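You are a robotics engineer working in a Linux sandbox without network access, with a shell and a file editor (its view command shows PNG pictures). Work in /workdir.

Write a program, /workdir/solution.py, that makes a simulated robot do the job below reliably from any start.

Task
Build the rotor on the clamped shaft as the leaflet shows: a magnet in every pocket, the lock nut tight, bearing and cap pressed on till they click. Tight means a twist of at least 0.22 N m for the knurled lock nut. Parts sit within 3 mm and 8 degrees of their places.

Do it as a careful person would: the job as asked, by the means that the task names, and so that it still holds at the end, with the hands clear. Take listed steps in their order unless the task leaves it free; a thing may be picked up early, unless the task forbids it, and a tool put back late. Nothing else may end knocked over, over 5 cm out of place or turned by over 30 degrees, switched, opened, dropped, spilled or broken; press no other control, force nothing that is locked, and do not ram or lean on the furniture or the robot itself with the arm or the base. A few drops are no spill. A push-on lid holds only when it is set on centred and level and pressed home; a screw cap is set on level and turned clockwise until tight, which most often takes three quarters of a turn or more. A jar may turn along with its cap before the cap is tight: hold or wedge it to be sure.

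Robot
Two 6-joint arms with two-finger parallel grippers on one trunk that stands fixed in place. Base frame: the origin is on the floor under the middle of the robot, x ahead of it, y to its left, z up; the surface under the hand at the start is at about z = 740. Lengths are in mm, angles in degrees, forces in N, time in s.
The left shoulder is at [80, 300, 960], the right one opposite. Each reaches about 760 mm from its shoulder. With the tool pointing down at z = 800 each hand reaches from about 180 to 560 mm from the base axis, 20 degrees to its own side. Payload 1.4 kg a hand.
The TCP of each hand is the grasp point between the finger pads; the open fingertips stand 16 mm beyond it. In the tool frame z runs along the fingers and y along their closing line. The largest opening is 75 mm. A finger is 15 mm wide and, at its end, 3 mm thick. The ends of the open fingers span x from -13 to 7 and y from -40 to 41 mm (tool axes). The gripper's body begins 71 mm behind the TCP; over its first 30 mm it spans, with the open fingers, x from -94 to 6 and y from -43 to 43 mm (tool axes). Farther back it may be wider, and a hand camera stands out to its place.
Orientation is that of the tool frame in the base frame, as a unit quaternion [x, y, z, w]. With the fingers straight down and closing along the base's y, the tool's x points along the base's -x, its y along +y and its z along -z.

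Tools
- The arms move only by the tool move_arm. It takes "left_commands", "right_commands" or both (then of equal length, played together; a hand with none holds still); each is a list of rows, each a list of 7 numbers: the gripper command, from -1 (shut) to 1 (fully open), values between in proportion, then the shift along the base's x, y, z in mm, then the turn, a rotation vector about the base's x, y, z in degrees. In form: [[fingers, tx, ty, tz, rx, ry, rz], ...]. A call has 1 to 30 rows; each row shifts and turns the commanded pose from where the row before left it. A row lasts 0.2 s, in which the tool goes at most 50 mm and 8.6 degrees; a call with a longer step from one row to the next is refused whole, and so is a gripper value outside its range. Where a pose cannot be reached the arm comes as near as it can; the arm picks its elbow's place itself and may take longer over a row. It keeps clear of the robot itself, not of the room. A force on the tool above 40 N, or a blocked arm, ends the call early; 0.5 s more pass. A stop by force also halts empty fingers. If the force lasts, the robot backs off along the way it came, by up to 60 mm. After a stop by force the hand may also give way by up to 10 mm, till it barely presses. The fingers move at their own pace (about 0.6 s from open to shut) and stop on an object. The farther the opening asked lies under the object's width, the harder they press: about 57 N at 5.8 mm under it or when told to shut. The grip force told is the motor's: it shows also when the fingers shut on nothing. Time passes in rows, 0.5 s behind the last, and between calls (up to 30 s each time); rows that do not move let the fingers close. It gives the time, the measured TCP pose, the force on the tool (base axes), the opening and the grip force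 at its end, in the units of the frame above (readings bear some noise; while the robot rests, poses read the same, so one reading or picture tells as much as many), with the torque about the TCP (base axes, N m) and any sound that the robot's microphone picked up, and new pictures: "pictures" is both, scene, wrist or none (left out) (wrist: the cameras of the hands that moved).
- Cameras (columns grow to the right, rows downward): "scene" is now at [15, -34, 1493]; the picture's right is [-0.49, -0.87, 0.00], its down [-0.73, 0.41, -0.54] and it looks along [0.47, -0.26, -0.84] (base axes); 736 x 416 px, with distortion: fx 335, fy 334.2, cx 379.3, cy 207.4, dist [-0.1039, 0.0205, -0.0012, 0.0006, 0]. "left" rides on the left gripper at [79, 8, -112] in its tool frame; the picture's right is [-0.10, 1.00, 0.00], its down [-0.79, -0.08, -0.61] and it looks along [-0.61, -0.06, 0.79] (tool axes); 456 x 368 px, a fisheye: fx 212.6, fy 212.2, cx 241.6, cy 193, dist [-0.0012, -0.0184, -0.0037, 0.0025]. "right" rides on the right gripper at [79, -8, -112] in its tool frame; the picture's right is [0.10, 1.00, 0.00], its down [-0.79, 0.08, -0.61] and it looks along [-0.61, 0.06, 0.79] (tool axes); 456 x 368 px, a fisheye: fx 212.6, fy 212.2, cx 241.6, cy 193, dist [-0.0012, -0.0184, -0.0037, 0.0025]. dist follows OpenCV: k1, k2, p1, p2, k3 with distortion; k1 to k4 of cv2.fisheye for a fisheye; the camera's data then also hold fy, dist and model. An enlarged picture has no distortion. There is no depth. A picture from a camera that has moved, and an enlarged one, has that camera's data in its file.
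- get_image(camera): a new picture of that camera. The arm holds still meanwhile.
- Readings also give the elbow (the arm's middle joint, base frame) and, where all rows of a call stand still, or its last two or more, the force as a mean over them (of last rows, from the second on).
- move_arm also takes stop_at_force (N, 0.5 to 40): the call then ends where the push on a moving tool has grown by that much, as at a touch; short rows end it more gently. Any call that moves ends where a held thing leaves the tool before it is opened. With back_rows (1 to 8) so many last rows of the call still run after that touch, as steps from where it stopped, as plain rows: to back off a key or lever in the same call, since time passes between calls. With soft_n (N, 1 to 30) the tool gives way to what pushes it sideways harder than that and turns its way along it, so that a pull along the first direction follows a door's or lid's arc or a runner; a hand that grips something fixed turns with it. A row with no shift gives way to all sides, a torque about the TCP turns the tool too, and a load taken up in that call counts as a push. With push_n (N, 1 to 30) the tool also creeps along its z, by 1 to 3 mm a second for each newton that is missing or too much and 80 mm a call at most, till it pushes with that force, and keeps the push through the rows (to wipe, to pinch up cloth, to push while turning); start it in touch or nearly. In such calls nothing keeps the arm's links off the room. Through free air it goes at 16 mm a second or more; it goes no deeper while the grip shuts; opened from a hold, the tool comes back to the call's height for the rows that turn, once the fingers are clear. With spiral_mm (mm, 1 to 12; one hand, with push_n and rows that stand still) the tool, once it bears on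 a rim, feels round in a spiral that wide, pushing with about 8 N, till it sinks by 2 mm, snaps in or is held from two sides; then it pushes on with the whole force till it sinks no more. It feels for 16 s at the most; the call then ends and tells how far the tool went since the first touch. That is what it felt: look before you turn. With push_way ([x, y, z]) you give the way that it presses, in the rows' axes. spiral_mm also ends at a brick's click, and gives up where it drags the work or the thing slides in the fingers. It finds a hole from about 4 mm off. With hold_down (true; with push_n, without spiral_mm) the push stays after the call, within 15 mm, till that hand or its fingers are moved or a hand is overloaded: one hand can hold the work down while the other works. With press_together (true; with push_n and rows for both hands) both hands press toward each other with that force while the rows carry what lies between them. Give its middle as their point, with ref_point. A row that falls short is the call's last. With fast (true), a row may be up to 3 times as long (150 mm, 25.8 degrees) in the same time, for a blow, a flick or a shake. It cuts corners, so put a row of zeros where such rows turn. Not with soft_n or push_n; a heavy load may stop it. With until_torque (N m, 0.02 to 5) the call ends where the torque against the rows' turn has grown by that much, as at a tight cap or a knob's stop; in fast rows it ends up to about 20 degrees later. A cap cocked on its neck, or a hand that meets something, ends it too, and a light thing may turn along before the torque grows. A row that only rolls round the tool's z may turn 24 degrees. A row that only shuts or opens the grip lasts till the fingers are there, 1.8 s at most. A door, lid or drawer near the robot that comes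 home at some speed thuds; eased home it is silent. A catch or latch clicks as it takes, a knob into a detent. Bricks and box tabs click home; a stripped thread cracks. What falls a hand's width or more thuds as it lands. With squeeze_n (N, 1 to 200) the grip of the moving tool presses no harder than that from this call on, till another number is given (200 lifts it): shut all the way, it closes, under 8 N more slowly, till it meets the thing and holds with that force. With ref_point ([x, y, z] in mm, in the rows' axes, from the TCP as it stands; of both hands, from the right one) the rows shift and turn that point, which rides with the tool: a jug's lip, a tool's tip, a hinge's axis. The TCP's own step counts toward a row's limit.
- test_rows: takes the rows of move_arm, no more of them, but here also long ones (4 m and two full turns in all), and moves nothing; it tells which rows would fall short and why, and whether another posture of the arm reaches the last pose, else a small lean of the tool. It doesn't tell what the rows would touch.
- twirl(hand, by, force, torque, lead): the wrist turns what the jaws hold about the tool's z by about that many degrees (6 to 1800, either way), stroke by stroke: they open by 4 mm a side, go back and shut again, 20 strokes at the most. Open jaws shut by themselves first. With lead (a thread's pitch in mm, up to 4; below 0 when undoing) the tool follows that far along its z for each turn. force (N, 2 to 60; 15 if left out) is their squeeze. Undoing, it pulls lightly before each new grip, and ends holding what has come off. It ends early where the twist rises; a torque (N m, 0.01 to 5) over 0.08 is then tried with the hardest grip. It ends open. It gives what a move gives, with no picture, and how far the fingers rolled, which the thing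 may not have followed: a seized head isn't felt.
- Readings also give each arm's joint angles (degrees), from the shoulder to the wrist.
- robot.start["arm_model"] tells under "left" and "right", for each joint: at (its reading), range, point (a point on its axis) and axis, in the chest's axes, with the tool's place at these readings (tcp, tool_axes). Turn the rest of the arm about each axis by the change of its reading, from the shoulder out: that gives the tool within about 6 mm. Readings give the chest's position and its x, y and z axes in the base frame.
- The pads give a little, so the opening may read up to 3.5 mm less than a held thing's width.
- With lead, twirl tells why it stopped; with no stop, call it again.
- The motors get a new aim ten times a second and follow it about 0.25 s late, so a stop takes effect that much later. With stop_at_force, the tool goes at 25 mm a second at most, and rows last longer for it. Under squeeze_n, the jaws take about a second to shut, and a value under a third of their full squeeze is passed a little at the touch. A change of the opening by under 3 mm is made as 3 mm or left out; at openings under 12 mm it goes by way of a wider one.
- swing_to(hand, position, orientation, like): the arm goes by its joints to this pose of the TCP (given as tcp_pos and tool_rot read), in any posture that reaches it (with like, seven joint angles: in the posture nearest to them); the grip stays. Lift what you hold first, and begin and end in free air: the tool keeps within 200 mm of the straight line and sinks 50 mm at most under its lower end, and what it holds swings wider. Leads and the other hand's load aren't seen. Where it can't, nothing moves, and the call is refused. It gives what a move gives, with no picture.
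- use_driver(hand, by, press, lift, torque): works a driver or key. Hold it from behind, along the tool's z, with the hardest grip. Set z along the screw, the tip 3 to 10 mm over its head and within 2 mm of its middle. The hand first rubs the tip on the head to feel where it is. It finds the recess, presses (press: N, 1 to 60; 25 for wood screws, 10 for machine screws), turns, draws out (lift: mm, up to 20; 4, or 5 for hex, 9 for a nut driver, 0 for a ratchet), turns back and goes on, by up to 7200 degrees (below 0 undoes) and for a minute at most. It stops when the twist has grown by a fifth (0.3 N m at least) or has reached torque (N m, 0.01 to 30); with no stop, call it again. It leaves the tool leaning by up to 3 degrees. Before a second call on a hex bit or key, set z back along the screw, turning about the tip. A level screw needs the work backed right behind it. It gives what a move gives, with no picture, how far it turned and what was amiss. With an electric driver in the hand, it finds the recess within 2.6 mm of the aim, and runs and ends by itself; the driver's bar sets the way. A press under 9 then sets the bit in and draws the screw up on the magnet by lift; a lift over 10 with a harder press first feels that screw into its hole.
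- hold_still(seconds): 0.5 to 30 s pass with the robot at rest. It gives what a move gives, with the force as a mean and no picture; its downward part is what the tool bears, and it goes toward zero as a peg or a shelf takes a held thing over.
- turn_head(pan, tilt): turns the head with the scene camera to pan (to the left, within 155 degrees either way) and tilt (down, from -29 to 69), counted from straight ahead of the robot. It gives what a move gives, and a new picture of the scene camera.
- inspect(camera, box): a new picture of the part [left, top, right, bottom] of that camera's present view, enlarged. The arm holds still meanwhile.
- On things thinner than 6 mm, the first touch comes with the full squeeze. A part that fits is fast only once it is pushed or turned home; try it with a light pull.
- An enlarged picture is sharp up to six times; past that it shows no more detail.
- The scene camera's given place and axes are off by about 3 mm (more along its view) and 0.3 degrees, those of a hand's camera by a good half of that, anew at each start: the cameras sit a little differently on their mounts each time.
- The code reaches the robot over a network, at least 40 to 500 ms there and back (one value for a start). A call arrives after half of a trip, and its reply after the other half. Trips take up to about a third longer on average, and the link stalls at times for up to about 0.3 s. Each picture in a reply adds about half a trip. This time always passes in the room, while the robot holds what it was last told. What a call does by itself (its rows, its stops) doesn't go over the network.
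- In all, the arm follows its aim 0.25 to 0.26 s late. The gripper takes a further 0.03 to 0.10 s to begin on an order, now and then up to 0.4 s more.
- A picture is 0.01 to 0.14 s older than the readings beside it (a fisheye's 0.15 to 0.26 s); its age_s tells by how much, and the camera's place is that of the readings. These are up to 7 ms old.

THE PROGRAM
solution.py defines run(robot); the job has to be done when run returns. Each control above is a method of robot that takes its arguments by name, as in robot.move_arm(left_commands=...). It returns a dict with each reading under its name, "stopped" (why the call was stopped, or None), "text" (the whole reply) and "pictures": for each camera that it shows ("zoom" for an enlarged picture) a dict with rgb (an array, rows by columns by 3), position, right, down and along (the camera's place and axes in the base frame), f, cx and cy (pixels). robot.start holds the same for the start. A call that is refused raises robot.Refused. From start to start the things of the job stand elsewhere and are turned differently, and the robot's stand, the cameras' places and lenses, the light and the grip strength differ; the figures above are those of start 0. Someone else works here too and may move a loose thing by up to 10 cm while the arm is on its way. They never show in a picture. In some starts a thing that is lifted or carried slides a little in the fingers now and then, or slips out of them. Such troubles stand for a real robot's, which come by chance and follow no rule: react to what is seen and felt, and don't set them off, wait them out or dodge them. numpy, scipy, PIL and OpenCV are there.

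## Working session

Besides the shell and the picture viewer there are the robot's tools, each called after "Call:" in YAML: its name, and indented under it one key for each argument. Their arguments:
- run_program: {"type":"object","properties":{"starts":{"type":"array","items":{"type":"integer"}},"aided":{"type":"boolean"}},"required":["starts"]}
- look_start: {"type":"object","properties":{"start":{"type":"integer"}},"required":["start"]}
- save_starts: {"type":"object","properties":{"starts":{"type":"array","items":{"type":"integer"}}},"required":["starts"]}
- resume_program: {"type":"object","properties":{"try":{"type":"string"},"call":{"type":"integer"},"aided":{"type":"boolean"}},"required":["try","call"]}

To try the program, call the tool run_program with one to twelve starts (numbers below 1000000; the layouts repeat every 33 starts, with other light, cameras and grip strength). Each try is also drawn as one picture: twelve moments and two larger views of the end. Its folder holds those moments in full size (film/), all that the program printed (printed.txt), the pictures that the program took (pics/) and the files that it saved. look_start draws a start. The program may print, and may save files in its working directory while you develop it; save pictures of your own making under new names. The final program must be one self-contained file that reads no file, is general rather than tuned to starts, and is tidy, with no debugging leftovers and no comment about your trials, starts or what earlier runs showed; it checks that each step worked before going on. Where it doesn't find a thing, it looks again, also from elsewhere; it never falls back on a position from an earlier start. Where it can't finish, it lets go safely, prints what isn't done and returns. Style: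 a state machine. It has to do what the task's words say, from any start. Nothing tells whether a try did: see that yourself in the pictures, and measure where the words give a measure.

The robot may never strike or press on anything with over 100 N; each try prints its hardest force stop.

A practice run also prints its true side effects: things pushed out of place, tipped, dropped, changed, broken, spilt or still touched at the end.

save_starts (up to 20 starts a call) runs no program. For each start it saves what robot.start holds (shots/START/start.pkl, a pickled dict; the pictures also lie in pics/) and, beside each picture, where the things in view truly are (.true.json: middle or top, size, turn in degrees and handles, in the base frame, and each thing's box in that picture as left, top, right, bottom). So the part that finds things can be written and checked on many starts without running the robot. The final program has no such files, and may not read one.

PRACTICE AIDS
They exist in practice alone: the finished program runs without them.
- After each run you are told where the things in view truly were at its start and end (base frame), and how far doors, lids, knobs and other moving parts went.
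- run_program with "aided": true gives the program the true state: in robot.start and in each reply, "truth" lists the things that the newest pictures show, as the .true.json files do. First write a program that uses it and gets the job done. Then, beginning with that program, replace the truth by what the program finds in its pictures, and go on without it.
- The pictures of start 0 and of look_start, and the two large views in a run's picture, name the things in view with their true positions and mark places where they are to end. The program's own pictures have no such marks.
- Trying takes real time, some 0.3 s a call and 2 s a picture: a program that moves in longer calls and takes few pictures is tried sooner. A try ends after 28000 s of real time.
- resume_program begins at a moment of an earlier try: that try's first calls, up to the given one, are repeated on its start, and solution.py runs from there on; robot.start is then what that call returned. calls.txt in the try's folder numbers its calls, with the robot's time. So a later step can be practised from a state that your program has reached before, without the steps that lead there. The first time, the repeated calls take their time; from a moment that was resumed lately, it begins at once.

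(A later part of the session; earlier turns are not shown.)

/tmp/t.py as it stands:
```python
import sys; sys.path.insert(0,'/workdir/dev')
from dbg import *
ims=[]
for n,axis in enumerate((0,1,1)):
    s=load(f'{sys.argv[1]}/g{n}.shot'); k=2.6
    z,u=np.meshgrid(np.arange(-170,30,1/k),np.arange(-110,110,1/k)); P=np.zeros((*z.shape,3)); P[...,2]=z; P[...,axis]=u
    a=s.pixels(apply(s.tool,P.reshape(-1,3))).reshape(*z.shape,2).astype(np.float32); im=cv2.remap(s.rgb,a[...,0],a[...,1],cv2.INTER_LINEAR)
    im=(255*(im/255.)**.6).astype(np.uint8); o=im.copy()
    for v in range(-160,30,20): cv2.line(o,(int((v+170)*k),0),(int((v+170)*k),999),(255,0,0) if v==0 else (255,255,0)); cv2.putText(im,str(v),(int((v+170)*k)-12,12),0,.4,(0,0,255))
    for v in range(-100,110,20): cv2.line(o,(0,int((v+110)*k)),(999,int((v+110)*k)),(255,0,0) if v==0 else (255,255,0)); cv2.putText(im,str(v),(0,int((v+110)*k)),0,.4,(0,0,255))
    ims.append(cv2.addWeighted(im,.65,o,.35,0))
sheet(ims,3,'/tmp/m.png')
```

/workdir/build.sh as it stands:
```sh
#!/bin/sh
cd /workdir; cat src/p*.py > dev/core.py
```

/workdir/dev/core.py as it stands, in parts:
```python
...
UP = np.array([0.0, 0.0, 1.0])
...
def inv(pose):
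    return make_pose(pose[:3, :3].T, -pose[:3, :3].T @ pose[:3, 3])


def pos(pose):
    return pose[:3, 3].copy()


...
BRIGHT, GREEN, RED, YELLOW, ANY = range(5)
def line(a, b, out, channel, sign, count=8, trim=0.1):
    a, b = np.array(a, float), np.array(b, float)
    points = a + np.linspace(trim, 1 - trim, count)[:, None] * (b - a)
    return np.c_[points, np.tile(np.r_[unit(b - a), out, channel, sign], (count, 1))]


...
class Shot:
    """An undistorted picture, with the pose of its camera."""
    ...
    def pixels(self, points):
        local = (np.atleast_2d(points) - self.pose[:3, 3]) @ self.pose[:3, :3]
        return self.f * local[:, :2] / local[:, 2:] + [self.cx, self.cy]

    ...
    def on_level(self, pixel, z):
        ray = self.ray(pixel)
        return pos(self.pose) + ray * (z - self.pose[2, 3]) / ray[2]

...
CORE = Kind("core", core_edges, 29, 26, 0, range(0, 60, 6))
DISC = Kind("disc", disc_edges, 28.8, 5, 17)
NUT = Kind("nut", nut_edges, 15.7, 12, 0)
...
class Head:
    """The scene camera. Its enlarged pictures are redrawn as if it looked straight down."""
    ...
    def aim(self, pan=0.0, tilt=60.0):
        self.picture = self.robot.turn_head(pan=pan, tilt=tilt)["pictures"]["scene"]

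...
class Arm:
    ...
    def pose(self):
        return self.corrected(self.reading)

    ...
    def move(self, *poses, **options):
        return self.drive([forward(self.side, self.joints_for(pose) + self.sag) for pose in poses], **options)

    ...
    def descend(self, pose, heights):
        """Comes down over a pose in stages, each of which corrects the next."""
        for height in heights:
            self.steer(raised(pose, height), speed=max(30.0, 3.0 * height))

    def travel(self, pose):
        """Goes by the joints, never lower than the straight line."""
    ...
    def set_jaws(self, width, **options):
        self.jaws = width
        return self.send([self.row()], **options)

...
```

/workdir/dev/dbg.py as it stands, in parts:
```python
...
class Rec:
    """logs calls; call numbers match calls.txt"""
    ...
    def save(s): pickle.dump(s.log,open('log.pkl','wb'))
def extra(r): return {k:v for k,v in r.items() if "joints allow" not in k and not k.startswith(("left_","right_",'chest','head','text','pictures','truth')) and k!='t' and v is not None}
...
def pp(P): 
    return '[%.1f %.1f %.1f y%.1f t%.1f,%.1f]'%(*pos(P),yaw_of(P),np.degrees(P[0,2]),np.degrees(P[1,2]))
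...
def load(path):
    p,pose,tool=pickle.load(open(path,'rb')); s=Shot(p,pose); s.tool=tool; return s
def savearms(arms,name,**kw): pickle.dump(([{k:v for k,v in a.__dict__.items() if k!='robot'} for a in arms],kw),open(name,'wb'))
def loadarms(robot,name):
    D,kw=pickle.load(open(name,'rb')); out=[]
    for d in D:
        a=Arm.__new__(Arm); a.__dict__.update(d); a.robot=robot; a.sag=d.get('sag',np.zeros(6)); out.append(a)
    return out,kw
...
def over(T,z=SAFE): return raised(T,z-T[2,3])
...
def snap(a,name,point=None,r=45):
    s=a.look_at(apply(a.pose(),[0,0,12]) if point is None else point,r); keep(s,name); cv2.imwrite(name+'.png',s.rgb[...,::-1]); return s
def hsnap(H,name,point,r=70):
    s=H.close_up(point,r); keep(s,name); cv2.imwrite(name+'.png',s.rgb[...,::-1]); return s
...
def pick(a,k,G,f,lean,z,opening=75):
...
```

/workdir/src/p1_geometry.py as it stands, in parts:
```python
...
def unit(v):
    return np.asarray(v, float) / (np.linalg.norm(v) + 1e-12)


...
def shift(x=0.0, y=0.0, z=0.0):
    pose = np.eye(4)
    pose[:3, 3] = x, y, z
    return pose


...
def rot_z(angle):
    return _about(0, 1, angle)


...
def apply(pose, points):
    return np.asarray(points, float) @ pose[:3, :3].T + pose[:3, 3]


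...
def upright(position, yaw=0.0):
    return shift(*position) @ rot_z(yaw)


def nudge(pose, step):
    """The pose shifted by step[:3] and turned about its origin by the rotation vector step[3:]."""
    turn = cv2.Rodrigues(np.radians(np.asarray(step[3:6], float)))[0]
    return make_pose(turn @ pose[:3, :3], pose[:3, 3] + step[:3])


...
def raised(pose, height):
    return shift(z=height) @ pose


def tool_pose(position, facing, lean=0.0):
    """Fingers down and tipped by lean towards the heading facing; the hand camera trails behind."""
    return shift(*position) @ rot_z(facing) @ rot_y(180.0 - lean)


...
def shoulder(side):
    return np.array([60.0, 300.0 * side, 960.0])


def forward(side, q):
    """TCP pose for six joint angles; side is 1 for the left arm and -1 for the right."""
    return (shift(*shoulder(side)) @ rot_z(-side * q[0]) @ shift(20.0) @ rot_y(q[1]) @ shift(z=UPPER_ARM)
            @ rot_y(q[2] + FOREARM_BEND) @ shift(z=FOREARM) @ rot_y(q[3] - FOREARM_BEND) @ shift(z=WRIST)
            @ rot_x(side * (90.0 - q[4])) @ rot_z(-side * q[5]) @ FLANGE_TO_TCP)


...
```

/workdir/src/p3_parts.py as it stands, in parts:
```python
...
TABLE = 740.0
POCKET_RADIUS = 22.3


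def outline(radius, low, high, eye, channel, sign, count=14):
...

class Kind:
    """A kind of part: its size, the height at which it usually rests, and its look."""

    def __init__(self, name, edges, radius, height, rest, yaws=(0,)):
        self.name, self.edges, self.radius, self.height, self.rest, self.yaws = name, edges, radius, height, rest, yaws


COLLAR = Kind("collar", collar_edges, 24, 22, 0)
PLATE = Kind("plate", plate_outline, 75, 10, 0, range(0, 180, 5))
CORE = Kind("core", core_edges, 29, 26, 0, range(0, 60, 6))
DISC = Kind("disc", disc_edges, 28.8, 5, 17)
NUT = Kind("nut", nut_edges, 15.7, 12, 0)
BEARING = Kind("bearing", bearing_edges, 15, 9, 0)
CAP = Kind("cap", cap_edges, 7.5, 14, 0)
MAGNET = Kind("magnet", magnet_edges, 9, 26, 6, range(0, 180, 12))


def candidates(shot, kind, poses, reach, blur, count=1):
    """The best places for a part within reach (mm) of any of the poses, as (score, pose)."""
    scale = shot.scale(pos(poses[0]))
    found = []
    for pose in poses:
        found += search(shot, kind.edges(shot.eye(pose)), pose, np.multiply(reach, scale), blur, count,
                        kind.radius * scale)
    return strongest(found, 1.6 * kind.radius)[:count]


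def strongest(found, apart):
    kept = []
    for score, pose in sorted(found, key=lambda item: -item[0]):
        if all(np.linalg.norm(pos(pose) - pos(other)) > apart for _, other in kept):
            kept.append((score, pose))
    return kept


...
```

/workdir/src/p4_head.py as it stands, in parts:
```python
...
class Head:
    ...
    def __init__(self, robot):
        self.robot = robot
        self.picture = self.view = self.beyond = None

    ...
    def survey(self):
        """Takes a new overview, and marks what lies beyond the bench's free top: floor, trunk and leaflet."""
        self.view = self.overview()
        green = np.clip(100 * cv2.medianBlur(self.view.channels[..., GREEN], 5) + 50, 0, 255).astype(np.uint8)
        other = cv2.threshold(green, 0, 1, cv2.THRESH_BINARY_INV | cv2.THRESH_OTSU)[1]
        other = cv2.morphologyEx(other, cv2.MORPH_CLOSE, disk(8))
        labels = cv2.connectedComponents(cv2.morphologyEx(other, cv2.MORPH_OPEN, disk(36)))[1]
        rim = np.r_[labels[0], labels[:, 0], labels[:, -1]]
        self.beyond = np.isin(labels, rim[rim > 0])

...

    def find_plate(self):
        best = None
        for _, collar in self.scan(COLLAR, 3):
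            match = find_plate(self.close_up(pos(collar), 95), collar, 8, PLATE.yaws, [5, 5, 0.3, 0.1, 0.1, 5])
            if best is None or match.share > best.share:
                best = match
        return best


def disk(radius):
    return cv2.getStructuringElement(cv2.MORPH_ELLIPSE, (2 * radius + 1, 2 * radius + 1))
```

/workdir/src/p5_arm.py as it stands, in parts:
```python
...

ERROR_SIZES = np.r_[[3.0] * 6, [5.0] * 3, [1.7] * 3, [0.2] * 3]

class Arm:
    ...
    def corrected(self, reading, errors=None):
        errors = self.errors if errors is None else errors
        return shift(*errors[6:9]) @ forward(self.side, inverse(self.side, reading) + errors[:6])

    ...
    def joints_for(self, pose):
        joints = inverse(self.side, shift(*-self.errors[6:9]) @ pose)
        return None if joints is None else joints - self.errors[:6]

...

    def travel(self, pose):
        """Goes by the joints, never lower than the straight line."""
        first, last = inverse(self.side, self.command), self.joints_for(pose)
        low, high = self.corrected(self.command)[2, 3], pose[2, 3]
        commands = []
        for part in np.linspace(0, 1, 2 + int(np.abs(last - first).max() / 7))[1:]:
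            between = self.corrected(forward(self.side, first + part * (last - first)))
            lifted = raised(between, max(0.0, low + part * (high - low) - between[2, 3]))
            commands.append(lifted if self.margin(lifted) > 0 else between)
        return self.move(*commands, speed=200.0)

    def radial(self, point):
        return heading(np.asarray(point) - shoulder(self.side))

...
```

Call:
resume_program:
  try: "010_start14"
  call: 42

```text
start 14: the program ran to its end; ended at 87 s after 11 calls; force stops 0; side effects: none; picture: runs/018_start14/film.png
truly, at the start (base frame, mm): balance disc middle [474.0, -272.0, 759.0], turned -103.0 degrees; rotor core middle [535.0, -18.0, 753.0], turned 0.0 degrees; magnet block middle [333.0, 241.0, 759.0], turned -70.0 degrees; magnet block middle [349.0, 198.0, 759.0], turned -70.0 degrees; magnet block middle [365.0, 155.0, 759.0], turned -70.0 degrees; magnet block middle [380.0, 112.0, 759.0], turned -70.0 degrees; magnet block middle [385.0, 260.0, 759.0], turned -70.0 degrees; magnet block middle [401.0, 217.0, 759.0], turned -70.0 degrees; balance disc middle [452.0, -364.0, 759.0], turned -103.0 degrees; rotor core middle [313.0, -73.0, 753.0], turned -149.0 degrees; magnet block middle [416.0, 174.0, 759.0], turned -70.0 degrees; magnet block middle [432.0, 130.0, 759.0], turned -70.0 degrees; magnet block middle [437.0, 279.0, 759.0], turned -70.0 degrees; magnet block middle [452.0, 236.0, 759.0], turned -70.0 degrees; magnet block middle [468.0, 193.0, 759.0], turned -70.0 degrees; magnet block middle [484.0, 149.0, 759.0], turned -70.0 degrees
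truly, at the end (base frame, mm): balance disc middle [474.0, -272.0, 759.0], turned -103.0 degrees; rotor core middle [535.0, -18.0, 753.0], turned 0.0 degrees; magnet block middle [333.0, 241.0, 759.0], turned -70.0 degrees; magnet block middle [349.0, 198.0, 759.0], turned -70.0 degrees; magnet block middle [365.0, 155.0, 759.0], turned -70.0 degrees; magnet block middle [380.0, 112.0, 759.0], turned -70.0 degrees; magnet block middle [385.0, 260.0, 759.0], turned -70.0 degrees; magnet block middle [401.0, 217.0, 759.0], turned -70.0 degrees; balance disc middle [452.0, -364.0, 759.0], turned -103.0 degrees; rotor core middle [313.0, -73.0, 753.0], turned -149.0 degrees; magnet block middle [416.0, 174.0, 759.0], turned -70.0 degrees; magnet block middle [432.0, 130.0, 759.0], turned -70.0 degrees; magnet block middle [437.0, 279.0, 759.0], turned -70.0 degrees; magnet block middle [452.0, 236.0, 759.0], turned -70.0 degrees; magnet block middle [468.0, 193.0, 759.0], turned -70.0 degrees; magnet block middle [484.0, 149.0, 759.0], turned -70.0 degrees
0.9888655951589779
0.990786889622528
0.990786889622528
```

```bash
cd /workdir && python /tmp/t.py runs/018_start14
```

```text
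(no output)
```

View /tmp/m.png

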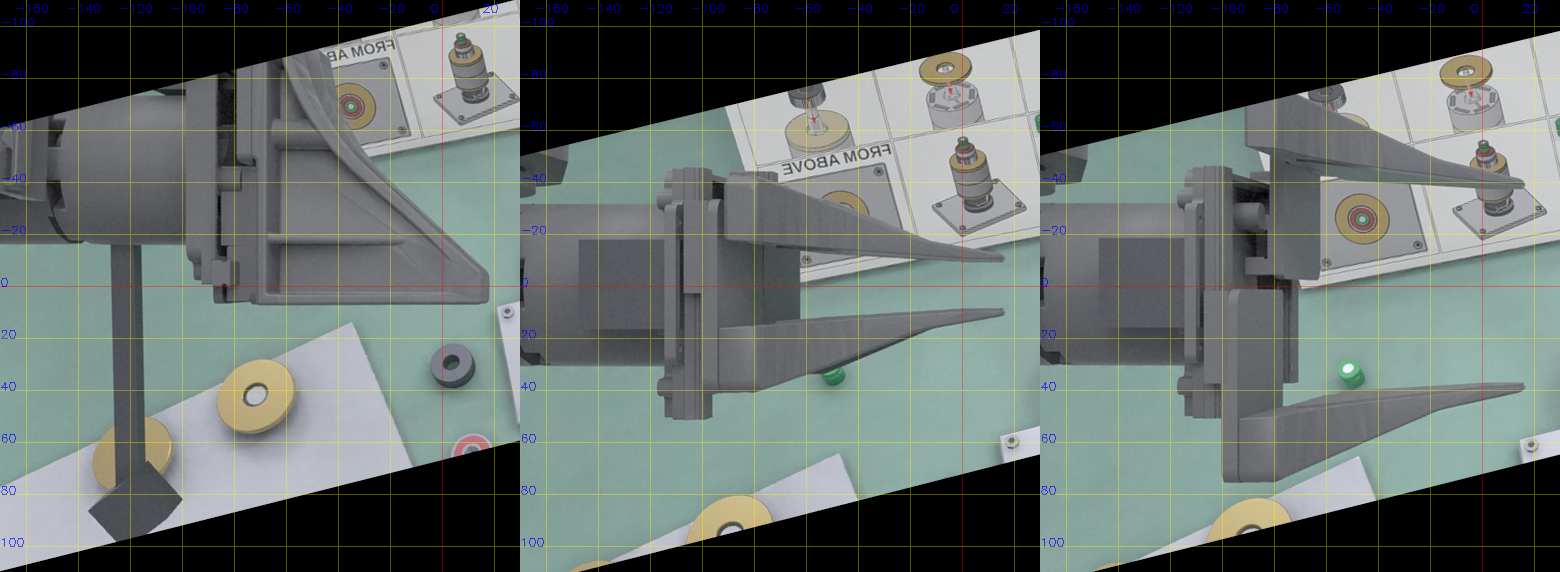

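```bash
cd /workdir
cat > solution.py <<'E'
import sys; sys.path.insert(0,'/workdir/dev')
from dbg import *
def run(robot):
    robot=Rec(robot)
    (L,R),kw=loadarms(robot,'/workdir/dev/s14_c.pkl'); plate,found=kw['plate'],kw['found']
    H=Head(robot); H.aim(); a=R
    def tool(h,dx=0,dy=0,yaw=0): return plate@shift(dx,dy,h)@rot_z(yaw)@inv(held)
    def where(tag): print(tag,pp(inv(plate)@a.pose()@held),a.force.round(0),a.reply['right_wrist_torque'],extra(a.reply)); return (inv(plate)@a.pose()@held)[2,3]
    held=pick(a,CORE,found['core'][1],85,30,20)
    a.travel(tool(175)); a.descend(tool(0),(165,156,148,130,118,110)); where(110); a.move(tool(90),speed=20); where(90); a.move(tool(68),speed=20)
    if where(68)>80: return
    a.sag[:]=0; a.move(a.pose()); a.set_jaws(75); a.move(over(a.pose()))
    held=pick(a,DISC,found['disc'][1],-5,20,2.5); y=40-180
    a.travel(tool(185,yaw=y)); a.descend(tool(0,yaw=y),(160,148,125,112)); where(112); a.move(tool(97,yaw=y),speed=20); where(97)
    a.set_jaws(75); a.move(over(a.pose())); a.sag[:]=0
    held=pick(a,NUT,found['nut'][0],20,15,9.5,50)
    y=70-20-180
    a.travel(tool(175,yaw=y)); a.descend(tool(0,yaw=y),(162,152,146)); 
    savearms((L,R),'/workdir/dev/s14_e.pkl',held=held,**kw); print(len(robot.log)+90)
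    snap(a,'n0'); a.descend(tool(0,yaw=y),(137,)); where(137); snap(a,'n1')
    for h in (128,118,108): a.move(tool(h,yaw=y),speed=20); where(h)
    snap(a,'n2'); hsnap(H,'h2',pos(plate)+UP*110,50)
    for d in (-20,-40,-60,-80):
        a.move(*[tool(108,yaw=y+d+e) for e in (15,10,5,0)],speed=50); where(d)
    snap(a,'n3')
    robot.save()
E
```

```text
(no output)
```

Call:
resume_program:
  try: "016_start14"
  call: 90

```text
start 14: the program crashed; ended at 146 s after 1 calls; force stops 0; side effects: none; picture: runs/019_start14/film.png
truly, at the start (base frame, mm): balance disc middle [474.0, -272.0, 759.0], turned -103.0 degrees; rotor core middle [535.0, -18.0, 753.0], turned 0.0 degrees; magnet block middle [333.0, 241.0, 759.0], turned -70.0 degrees; magnet block middle [349.0, 198.0, 759.0], turned -70.0 degrees; magnet block middle [365.0, 155.0, 759.0], turned -70.0 degrees; magnet block middle [380.0, 112.0, 759.0], turned -70.0 degrees; magnet block middle [385.0, 260.0, 759.0], turned -70.0 degrees; magnet block middle [401.0, 217.0, 759.0], turned -70.0 degrees; balance disc middle [452.0, -364.0, 759.0], turned -103.0 degrees; rotor core middle [313.0, -73.0, 753.0], turned -149.0 degrees; magnet block middle [416.0, 174.0, 759.0], turned -70.0 degrees; magnet block middle [432.0, 130.0, 759.0], turned -70.0 degrees; magnet block middle [437.0, 279.0, 759.0], turned -70.0 degrees; magnet block middle [452.0, 236.0, 759.0], turned -70.0 degrees; magnet block middle [468.0, 193.0, 759.0], turned -70.0 degrees; magnet block middle [484.0, 149.0, 759.0], turned -70.0 degrees
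truly, at the end (base frame, mm): balance disc middle [455.0, -30.0, 787.0], turned -74.0 degrees; rotor core middle [535.0, -18.0, 753.0], turned 0.0 degrees; magnet block middle [333.0, 241.0, 759.0], turned -70.0 degrees; magnet block middle [349.0, 198.0, 759.0], turned -70.0 degrees; magnet block middle [365.0, 155.0, 759.0], turned -70.0 degrees; magnet block middle [380.0, 112.0, 759.0], turned -70.0 degrees; magnet block middle [385.0, 260.0, 759.0], turned -70.0 degrees; magnet block middle [401.0, 217.0, 759.0], turned -70.0 degrees; balance disc middle [452.0, -364.0, 759.0], turned -103.0 degrees; rotor core middle [455.0, -30.0, 802.0], turned -90.0 degrees; magnet block middle [416.0, 174.0, 759.0], turned -70.0 degrees; magnet block middle [432.0, 130.0, 759.0], turned -70.0 degrees; magnet block middle [437.0, 279.0, 759.0], turned -70.0 degrees; magnet block middle [452.0, 236.0, 759.0], turned -70.0 degrees; magnet block middle [468.0, 193.0, 759.0], turned -70.0 degrees; magnet block middle [484.0, 149.0, 759.0], turned -70.0 degrees
Traceback (most recent call last):
  File "solution.py", line 9, in run
    held=pick(a,CORE,found['core'][1],85,30,20)
  File "/workdir/dev/dbg.py", line 83, in pick
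    a.travel(over(T));
    ~~~~~~~~^^^^^^^^^
  File "/workdir/dev/core.py", line 664, in travel
    for part in np.linspace(0, 1, 2 + int(np.abs(last - first).max() / 7))[1:]:
                                                 ~~~~~^~~~~~~
TypeError: unsupported operand type(s) for -: 'NoneType' and 'float'
```

```bash
cd /workdir && python - <<'E'
s=open('src/p3_parts.py').read()
i=s.index('class Kind:'); j=s.index('def candidates(')
s=s[:i]+'''class Kind:
    """A kind of part: its look and size, the height at which it usually rests, and how it is gripped.

    yaws are the turns that look different; a part may be put down turned by any multiple of symmetry.
    """

    def __init__(self, name, edges, radius, height, rest=0, yaws=(0,), grip=0, opening=75, symmetry=10):
        self.name, self.edges, self.radius, self.height, self.rest = name, edges, radius, height, rest
        self.yaws, self.grip, self.opening, self.symmetry = yaws, grip, opening, symmetry


COLLAR = Kind("collar", collar_edges, 24, 22)
PLATE = Kind("plate", plate_outline, 75, 10, yaws=range(0, 180, 5))
DISC = Kind("disc", disc_edges, 28.8, 5, rest=17, grip=3)
CORE = Kind("core", core_edges, 29, 26, yaws=range(0, 60, 6), grip=18, symmetry=360)
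MAGNET = Kind("magnet", magnet_edges, 9, 26, rest=6, yaws=range(0, 180, 12), grip=22, opening=32, symmetry=180)
NUT = Kind("nut", nut_edges, 15.7, 12, grip=8.5, opening=48)
BEARING = Kind("bearing", bearing_edges, 15, 9, grip=7.5, opening=46)
CAP = Kind("cap", cap_edges, 7.5, 14, grip=12, opening=32)


'''+s[j:]
open('src/p3_parts.py','w').write(s)

s=open('src/p5_arm.py').read()
s=s.replace("ERROR_SIZES =","TRAVEL_HEIGHT = 935.0\nERROR_SIZES =")
i=s.index('    def travel('); j=s.index('    def radial(')
s=s[:i]+'''    def route(self, start, end):
        """Poses on the way by the joints, kept from dipping under the straight line."""
        first, last = self.joints_for(start), self.joints_for(end)
        poses = []
        for part in np.linspace(0, 1, 2 + int(np.abs(last - first).max() / 7))[1:]:
            pose = self.corrected(forward(self.side, first + part * (last - first)))
            lifted = raised(pose, max(0.0, start[2, 3] + part * (end[2, 3] - start[2, 3]) - pose[2, 3]))
            poses.append(lifted if self.margin(lifted) > 0 else pose)
        return poses

    def travel(self, pose):
        return self.move(*self.route(self.pose(), pose), speed=200.0)

    def within_reach(self, pose):
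        """The pose, tipped towards or away from the shoulder as little as it takes to reach it; or None."""
        axis = unit(np.cross(pos(pose) - shoulder(self.side), UP))
        for tip in sorted(range(-32, 49, 4), key=abs):
            tipped = nudge(pose, np.r_[0, 0, 0, tip * axis])
            if self.margin(tipped) > 1:
                return tipped
        return None

    def column(self, pose, step=25.0):
        """Poses from just over this one up to the height of travel."""
        rise = max(TRAVEL_HEIGHT - pose[2, 3], 10.0)
        count = int(np.ceil(rise / step))
        return [self.within_reach(raised(pose, rise * (k + 1) / count)) for k in range(count)]

'''+s[j:]
open('src/p5_arm.py','w').write(s)
E
cat > src/p6_bench.py <<'E'
# ------------------------------------------------------------------ planning

LEANS = np.arange(-10, 36, 5)
FACINGS = np.arange(0, 360, 10)
PAD = 10.0
HOVER = 40.0
SHAFT_STEPS = [(23.8, 22), (14, 44), (9, 104.5), (6, 121.5), (5, 132.5), (3, 141.5)]


def grip_pose(height, facing, lean):
    """The tool's pose in the frame of a part that it grips at that height, near its fingertips."""
    return tool_pose([0, 0, height], facing, lean) @ shift(z=-PAD)


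@lru_cache
def hand_points(opening, side):
    """Points on the fingers, the gripper's body, the wrist and the camera, in the tool frame."""
    points = []
    for z in (16, 10, 4, -2, -8, -15, -22, -30, -40, -50, -60, -75, -95):
        rear = np.interp(z, [-48, -36, -20, 0, 16], [-90, -62, -42, -21, -5])
        thick = np.interp(z, [-70, -40, -15, 0, 16], [28, 17, 8, 4, 3])
        points += [[x, way * (opening / 2 + out), z] for x in np.linspace(rear, 6.5, 2 + int((6.5 - rear) / 12))
                   for out in (0, thick) for way in (1, -1)]
    points += [[x, y, -71] for x in np.linspace(-94, 6, 9) for y in np.linspace(-43, 43, 9)]
    points += [[x, y, z] for x in (-94, -44, 6) for y in (-48, 0, 48) for z in (-110, -170, -240)]
    points += [[x, 0, -114] for x in range(15, 70, 12)]
    points += [[83 + x, 8 * side + y, -118 + z] for x, z in ((-18, 0), (0, 18), (18, 0)) for y in (-14, 0, 14)]
    return np.array(points, float)


class Thing:
    def __init__(self, kind, pose):
        self.kind, self.pose = kind, pose


class Bench:
    """What stands on the bench, as upright cylinders, and the leaflet as a wall that leans back."""

    def __init__(self, head, plate):
        self.head, self.plate = head, plate
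        self.things = []
        self.fixtures = [[*apply(plate, [x, y, 0])[:2], 38, TABLE + 13] for x in (-22, 22) for y in (-30, 30)]
        self.stack = 0.0
        view = head.view
        x, y = np.meshgrid(np.arange(view.width), np.arange(view.height))
        corner, right, down = (view.on_level(pixel, TABLE) for pixel in ([0, 0], [1, 0], [0, 1]))
        front = [(point - pos(plate)) @ plate[:3, 0] for point in (corner, right, down)]
        wall = head.beyond & (front[0] + x * (front[1] - front[0]) + y * (front[2] - front[0]) < -100)
        self.wall = (cv2.distanceTransform((~wall).astype(np.uint8), cv2.DIST_L2, 3)
                     - cv2.distanceTransform(wall.astype(np.uint8), cv2.DIST_L2, 3))

    def cylinders(self, without=None):
        """Rows of x, y, radius and top."""
        rows = [[*pos(self.plate)[:2], radius, TABLE + top] for radius, top in SHAFT_STEPS + [(29, self.stack)]]
        rows += [[*thing.pose[:2, 3], thing.kind.radius, thing.pose[2, 3] + thing.kind.height]
                 for thing in self.things if thing is not without]
        return np.array(rows + self.fixtures)

    def clearance(self, points, cylinders):
        aside = np.hypot(points[:, :1] - cylinders[:, 0], points[:, 1:2] - cylinders[:, 1]) - cylinders[:, 2]
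        gap = np.maximum(aside, points[:, 2:] - cylinders[:, 3]).min()
        view = self.head.view
        at = view.pixels(np.c_[points[:, :2], np.full(len(points), TABLE)]).astype(int)
        wall = self.wall[np.clip(at[:, 1], 0, view.height - 1), np.clip(at[:, 0], 0, view.width - 1)]
        trunk = np.maximum(points[:, 0] - 150, points[:, 2] - 900)
        return min(gap, (wall + 0.15 * (points[:, 2] - TABLE)).min(), trunk.min())

    def grip_costs(self, arms, kind, stations, without=None, opening=None, least=3.0):
        """The cost of holding a part at all its stations, by arm, lean and facing; infinite where it cannot be done.

        The last station is the highest, and the hand must be able to come down to it.
        """
        costs = np.full((len(arms), len(LEANS), len(FACINGS)), np.inf)
        cylinders = self.cylinders(without)
        for index in np.ndindex(costs.shape):
            arm, lean, facing = arms[index[0]], LEANS[index[1]], FACINGS[index[2]]
            if kind.symmetry == 180 and facing % 180:
                continue
            tools = [station @ grip_pose(kind.grip, facing, lean) for station in stations]
            if arm.margin(tools[-1]) < 3:
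                continue
            margin, above = min(map(arm.margin, tools)), arm.column(tools[-1], 50.0)
            if margin < 3 or any(tool is None for tool in above):
                continue
            hand = hand_points(opening or kind.opening, arm.side)
            gap = min(self.clearance(apply(tool, hand), cylinders) for tool in tools + above)
            if gap >= least:
                costs[index] = ((lean - 10) / 15) ** 2 + (max(0, 14 - margin) / 4) ** 2 + max(0, least + 14 - gap) / 3
        return costs

    def free_spots(self, arms, count=3):
        """Places on the bare bench that are well clear and easy for the arms to reach."""
        room = cv2.distanceTransform((~self.head.covered).astype(np.uint8), cv2.DIST_L2, 3)
        cylinders, scored = self.cylinders(), []
        for x in range(260, 620, 15):
            for y in range(-400, 500, 15):
                column, row = self.head.view.pixels([x, y, TABLE])[0].astype(int)
                gaps = np.hypot(cylinders[:, 0] - x, cylinders[:, 1] - y) - cylinders[:, 2]
                clear, from_shaft = min(room[row, column], gaps.min()), gaps[0]
                reach = [np.hypot(*([x, y] - shoulder(arm.side)[:2])) for arm in arms]
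                if clear > 36:
                    score = min(clear, 65) + 0.4 * min(from_shaft, 140) - 0.5 * sum(max(r - 440, 280 - r, 0)
                                                                                    for r in reach)
                    scored.append((score, upright([x, y, TABLE])))
        return [pose for _, pose in strongest(scored, 50)[:count]]


def best_move(kind, start, goal):
    """The cheapest way between two tables of grip costs: cost, arm index, lean, facing at the start and at the goal."""
    turns = np.arange(0, 360, kind.symmetry)
    costs = np.array([start + np.roll(goal, -turn // 10, axis=2) for turn in turns])
    turn, arm, lean, facing = np.unravel_index(costs.argmin(), costs.shape)
    return costs.min(), arm, LEANS[lean], FACINGS[facing], FACINGS[facing] + turns[turn]


E
sed -i '1i from functools import lru_cache\n' src/p1_geometry.py
python - <<'E'
s=open('/workdir/src/p4_head.py').read()
s=s.replace("        other = cv2.morphologyEx(other, cv2.MORPH_CLOSE, disk(8))\n","        self.covered = cv2.morphologyEx(other, cv2.MORPH_OPEN, disk(3)) > 0\n        other = cv2.morphologyEx(other, cv2.MORPH_CLOSE, disk(8))\n").replace("self.view = self.beyond = None","self.view = self.covered = self.beyond = None")
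s=s.replace('''    def find_plate(self):''','''    def find_tray(self):
        """The pose of the magnets' grid, found as the best match of twelve dark spots on a bright ground."""
        view, level = self.view, TABLE + MAGNET.rest + 20
        bright = view.channels[..., BRIGHT]
        spots = np.clip(cv2.medianBlur((40 * bright).astype(np.uint8), 31) / 40 - cv2.GaussianBlur(bright, (0, 0), 3.5),
                        0, 1.0).astype(np.float32)
        best, middle = (0.0, None), view.on_level([view.width / 2, view.height / 2], level)
        for yaw in np.arange(0, 180, 2.0):
            kernel = np.zeros((221, 221), np.float32)
            x, y = (view.pixels(apply(upright(middle, yaw), TRAY_SLOTS)) - view.pixels(middle) + 110.5).astype(int).T
            kernel[y, x] = 1 / 12
            _, score, _, pixel = cv2.minMaxLoc(cv2.filter2D(spots, -1, kernel, borderType=cv2.BORDER_CONSTANT))
            if score > best[0]:
                best = score, upright([*view.on_level(pixel, level)[:2], TABLE + MAGNET.rest], yaw)
        return best

    def find_plate(self):''')
open('/workdir/src/p4_head.py','w').write(s)
s=open('/workdir/src/p3_parts.py').read()
s=s.replace("POCKET_RADIUS = 22.3\n","POCKET_RADIUS = 22.3\nTRAY_SLOTS = np.array([[x, y, 0.0] for x in (-55, 0, 55) for y in (-69, -23, 23, 69)])\n")
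open('/workdir/src/p3_parts.py','w').write(s)
E
./build.sh
cat > /tmp/t.py <<'E'
import sys,pickle,glob,time,json; sys.path.insert(0,'/workdir/dev')
from dbg import *
for f in sorted(glob.glob('runs/00[89]_*/ov.pkl')):
    s=Shot(*pickle.load(open(f,'rb'))); n=f.split('start')[1][:-7]
    H=Head(None); H.overview=lambda:s; H.survey(); t=time.time(); sc,T=H.find_tray()
    tr=json.load(open(glob.glob(f'shots/{n}/pics/*scene.true.json')[0])); tr=tr if isinstance(tr,list) else list(tr.values())[0]
    M=np.array([x['middle'] for x in tr if 'magnet' in x['name']]); S=apply(T,TRAY_SLOTS)
    d=np.array([S[np.linalg.norm(S[:,:2]-m[:2],axis=1).argmin()][:2]-m[:2] for m in M])
    print(n,'%.2f'%sc,pp(T),len(M),d.mean(0),abs(d).max(),'%.1fs'%(time.time()-t))
E
python /tmp/t.py
```

```text
Traceback (most recent call last):
  File "/tmp/t.py", line 7, in <module>
    M=np.array([x['middle'] for x in tr if 'magnet' in x['name']]); S=apply(T,TRAY_SLOTS)
                                     ^^
TypeError: 'float' object is not iterable
```

```bash
cd /workdir && head -c 500 shots/0/pics/*scene.true.json; sed -i "s/tr=tr if isinstance(tr,list) else list(tr.values())\[0\]/tr=[v for v in tr.values() if isinstance(v,list) and v and isinstance(v[0],dict)][0]/" /tmp/t.py; python /tmp/t.py
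```

```text
{"time_s": 0.0, "things": [{"name": "balance disc", "centre": [652.0, -313.0, 759.0], "size": [57.0, 57.0, 5.0], "yaw": -107.0, "tilt": 0, "foot_top_z": [757.0, 762.0], "box": [347, 138, 363, 153]}, {"name": "rotor core", "centre": [558.0, 27.0, 753.0], "size": [58.0, 58.0, 26.0], "yaw": -82.0, "tilt": 0, "foot_top_z": [740.0, 766.0], "box": [246, 205, 270, 229]}, {"name": "magnet block", "centre": [341.0, 199.0, 759.0], "size": [18.0, 5.0, 26.0], "yaw": -82.0, "tilt": 0, "foot_top_z": [746.0, 7Traceback (most recent call last):
  File "/tmp/t.py", line 7, in <module>
    M=np.array([x['middle'] for x in tr if 'magnet' in x['name']]); S=apply(T,TRAY_SLOTS)
                ~^^^^^^^^^^
KeyError: 'middle'
```

```bash
cd /workdir && sed -i "s/'middle'/'centre'/" /tmp/t.py; python /tmp/t.py; python - <<'E'
import json,glob
S={}
for f in glob.glob('/workdir/shots/*/pics/*.true.json'):
    for t in json.load(open(f))['things']: S.setdefault(t['name'],set()).add((tuple(t['size']),tuple(t['foot_top_z']),t['tilt']))
for k,v in S.items(): print(k,sorted(v)[:7])
E
```

```text
0 0.69 [406.5 136.0 746.0 y8.0 t0.0,0.0] 12 [ 1.13 -2.51] 3.12691886192394 18.4s
1 0.75 [455.4 112.5 746.0 y8.0 t0.0,0.0] 12 [-4.95  7.85] 8.497349367361892 16.0s
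2 0.55 [502.4 217.2 746.0 y152.0 t0.0,0.0] 12 [-3.65 -8.8 ] 9.697984712264144 11.5s
3 0.56 [376.1 43.1 746.0 y158.0 t0.0,0.0] 12 [ 3.89 -4.03] 4.577507639636366 11.0s
4 0.57 [558.1 182.0 746.0 y150.0 t0.0,0.0] 12 [ -8.13 -12.02] 12.766424285594553 12.2s
5 0.74 [442.7 87.1 746.0 y10.0 t0.0,0.0] 12 [-3.5  -3.93] 5.14648535179623 19.6s
6 0.72 [426.0 168.3 746.0 y18.0 t0.0,0.0] 12 [-6.3  -3.39] 6.948618315460067 11.5s
7 0.70 [556.2 244.6 746.0 y22.0 t0.0,0.0] 12 [3.16 0.92] 4.315995263846389 10.8s
8 0.51 [407.4 176.1 746.0 y158.0 t0.0,0.0] 12 [ -7.22 -12.48] 14.264156750705325 10.8s
9 0.74 [489.6 319.0 746.0 y22.0 t0.0,0.0] 12 [-0.12  5.03] 6.3229789984512195 11.6s
10 0.46 [236.2 391.3 746.0 y24.0 t0.0,0.0] 10 [-4.58 -7.39] 7.691296482680912 11.2s
14 0.72 [406.5 196.6 746.0 y20.0 t0.0,0.0] 12 [-2.03  1.31] 2.4484753027631996 11.5s
balance disc [((57.0, 57.0, 5.0), (757.0, 762.0), 0)]
rotor core [((58.0, 58.0, 26.0), (739.0, 774.0), 7), ((58.0, 58.0, 26.0), (740.0, 766.0), 0), ((58.0, 58.0, 26.0), (745.0, 771.0), 0)]
magnet block [((18.0, 5.0, 26.0), (746.0, 772.0), 0)]
knurled lock nut [((31.0, 31.0, 12.0), (740.0, 752.0), 0)]
red-sealed bearing [((29.0, 29.0, 9.0), (740.0, 749.0), 0)]
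```

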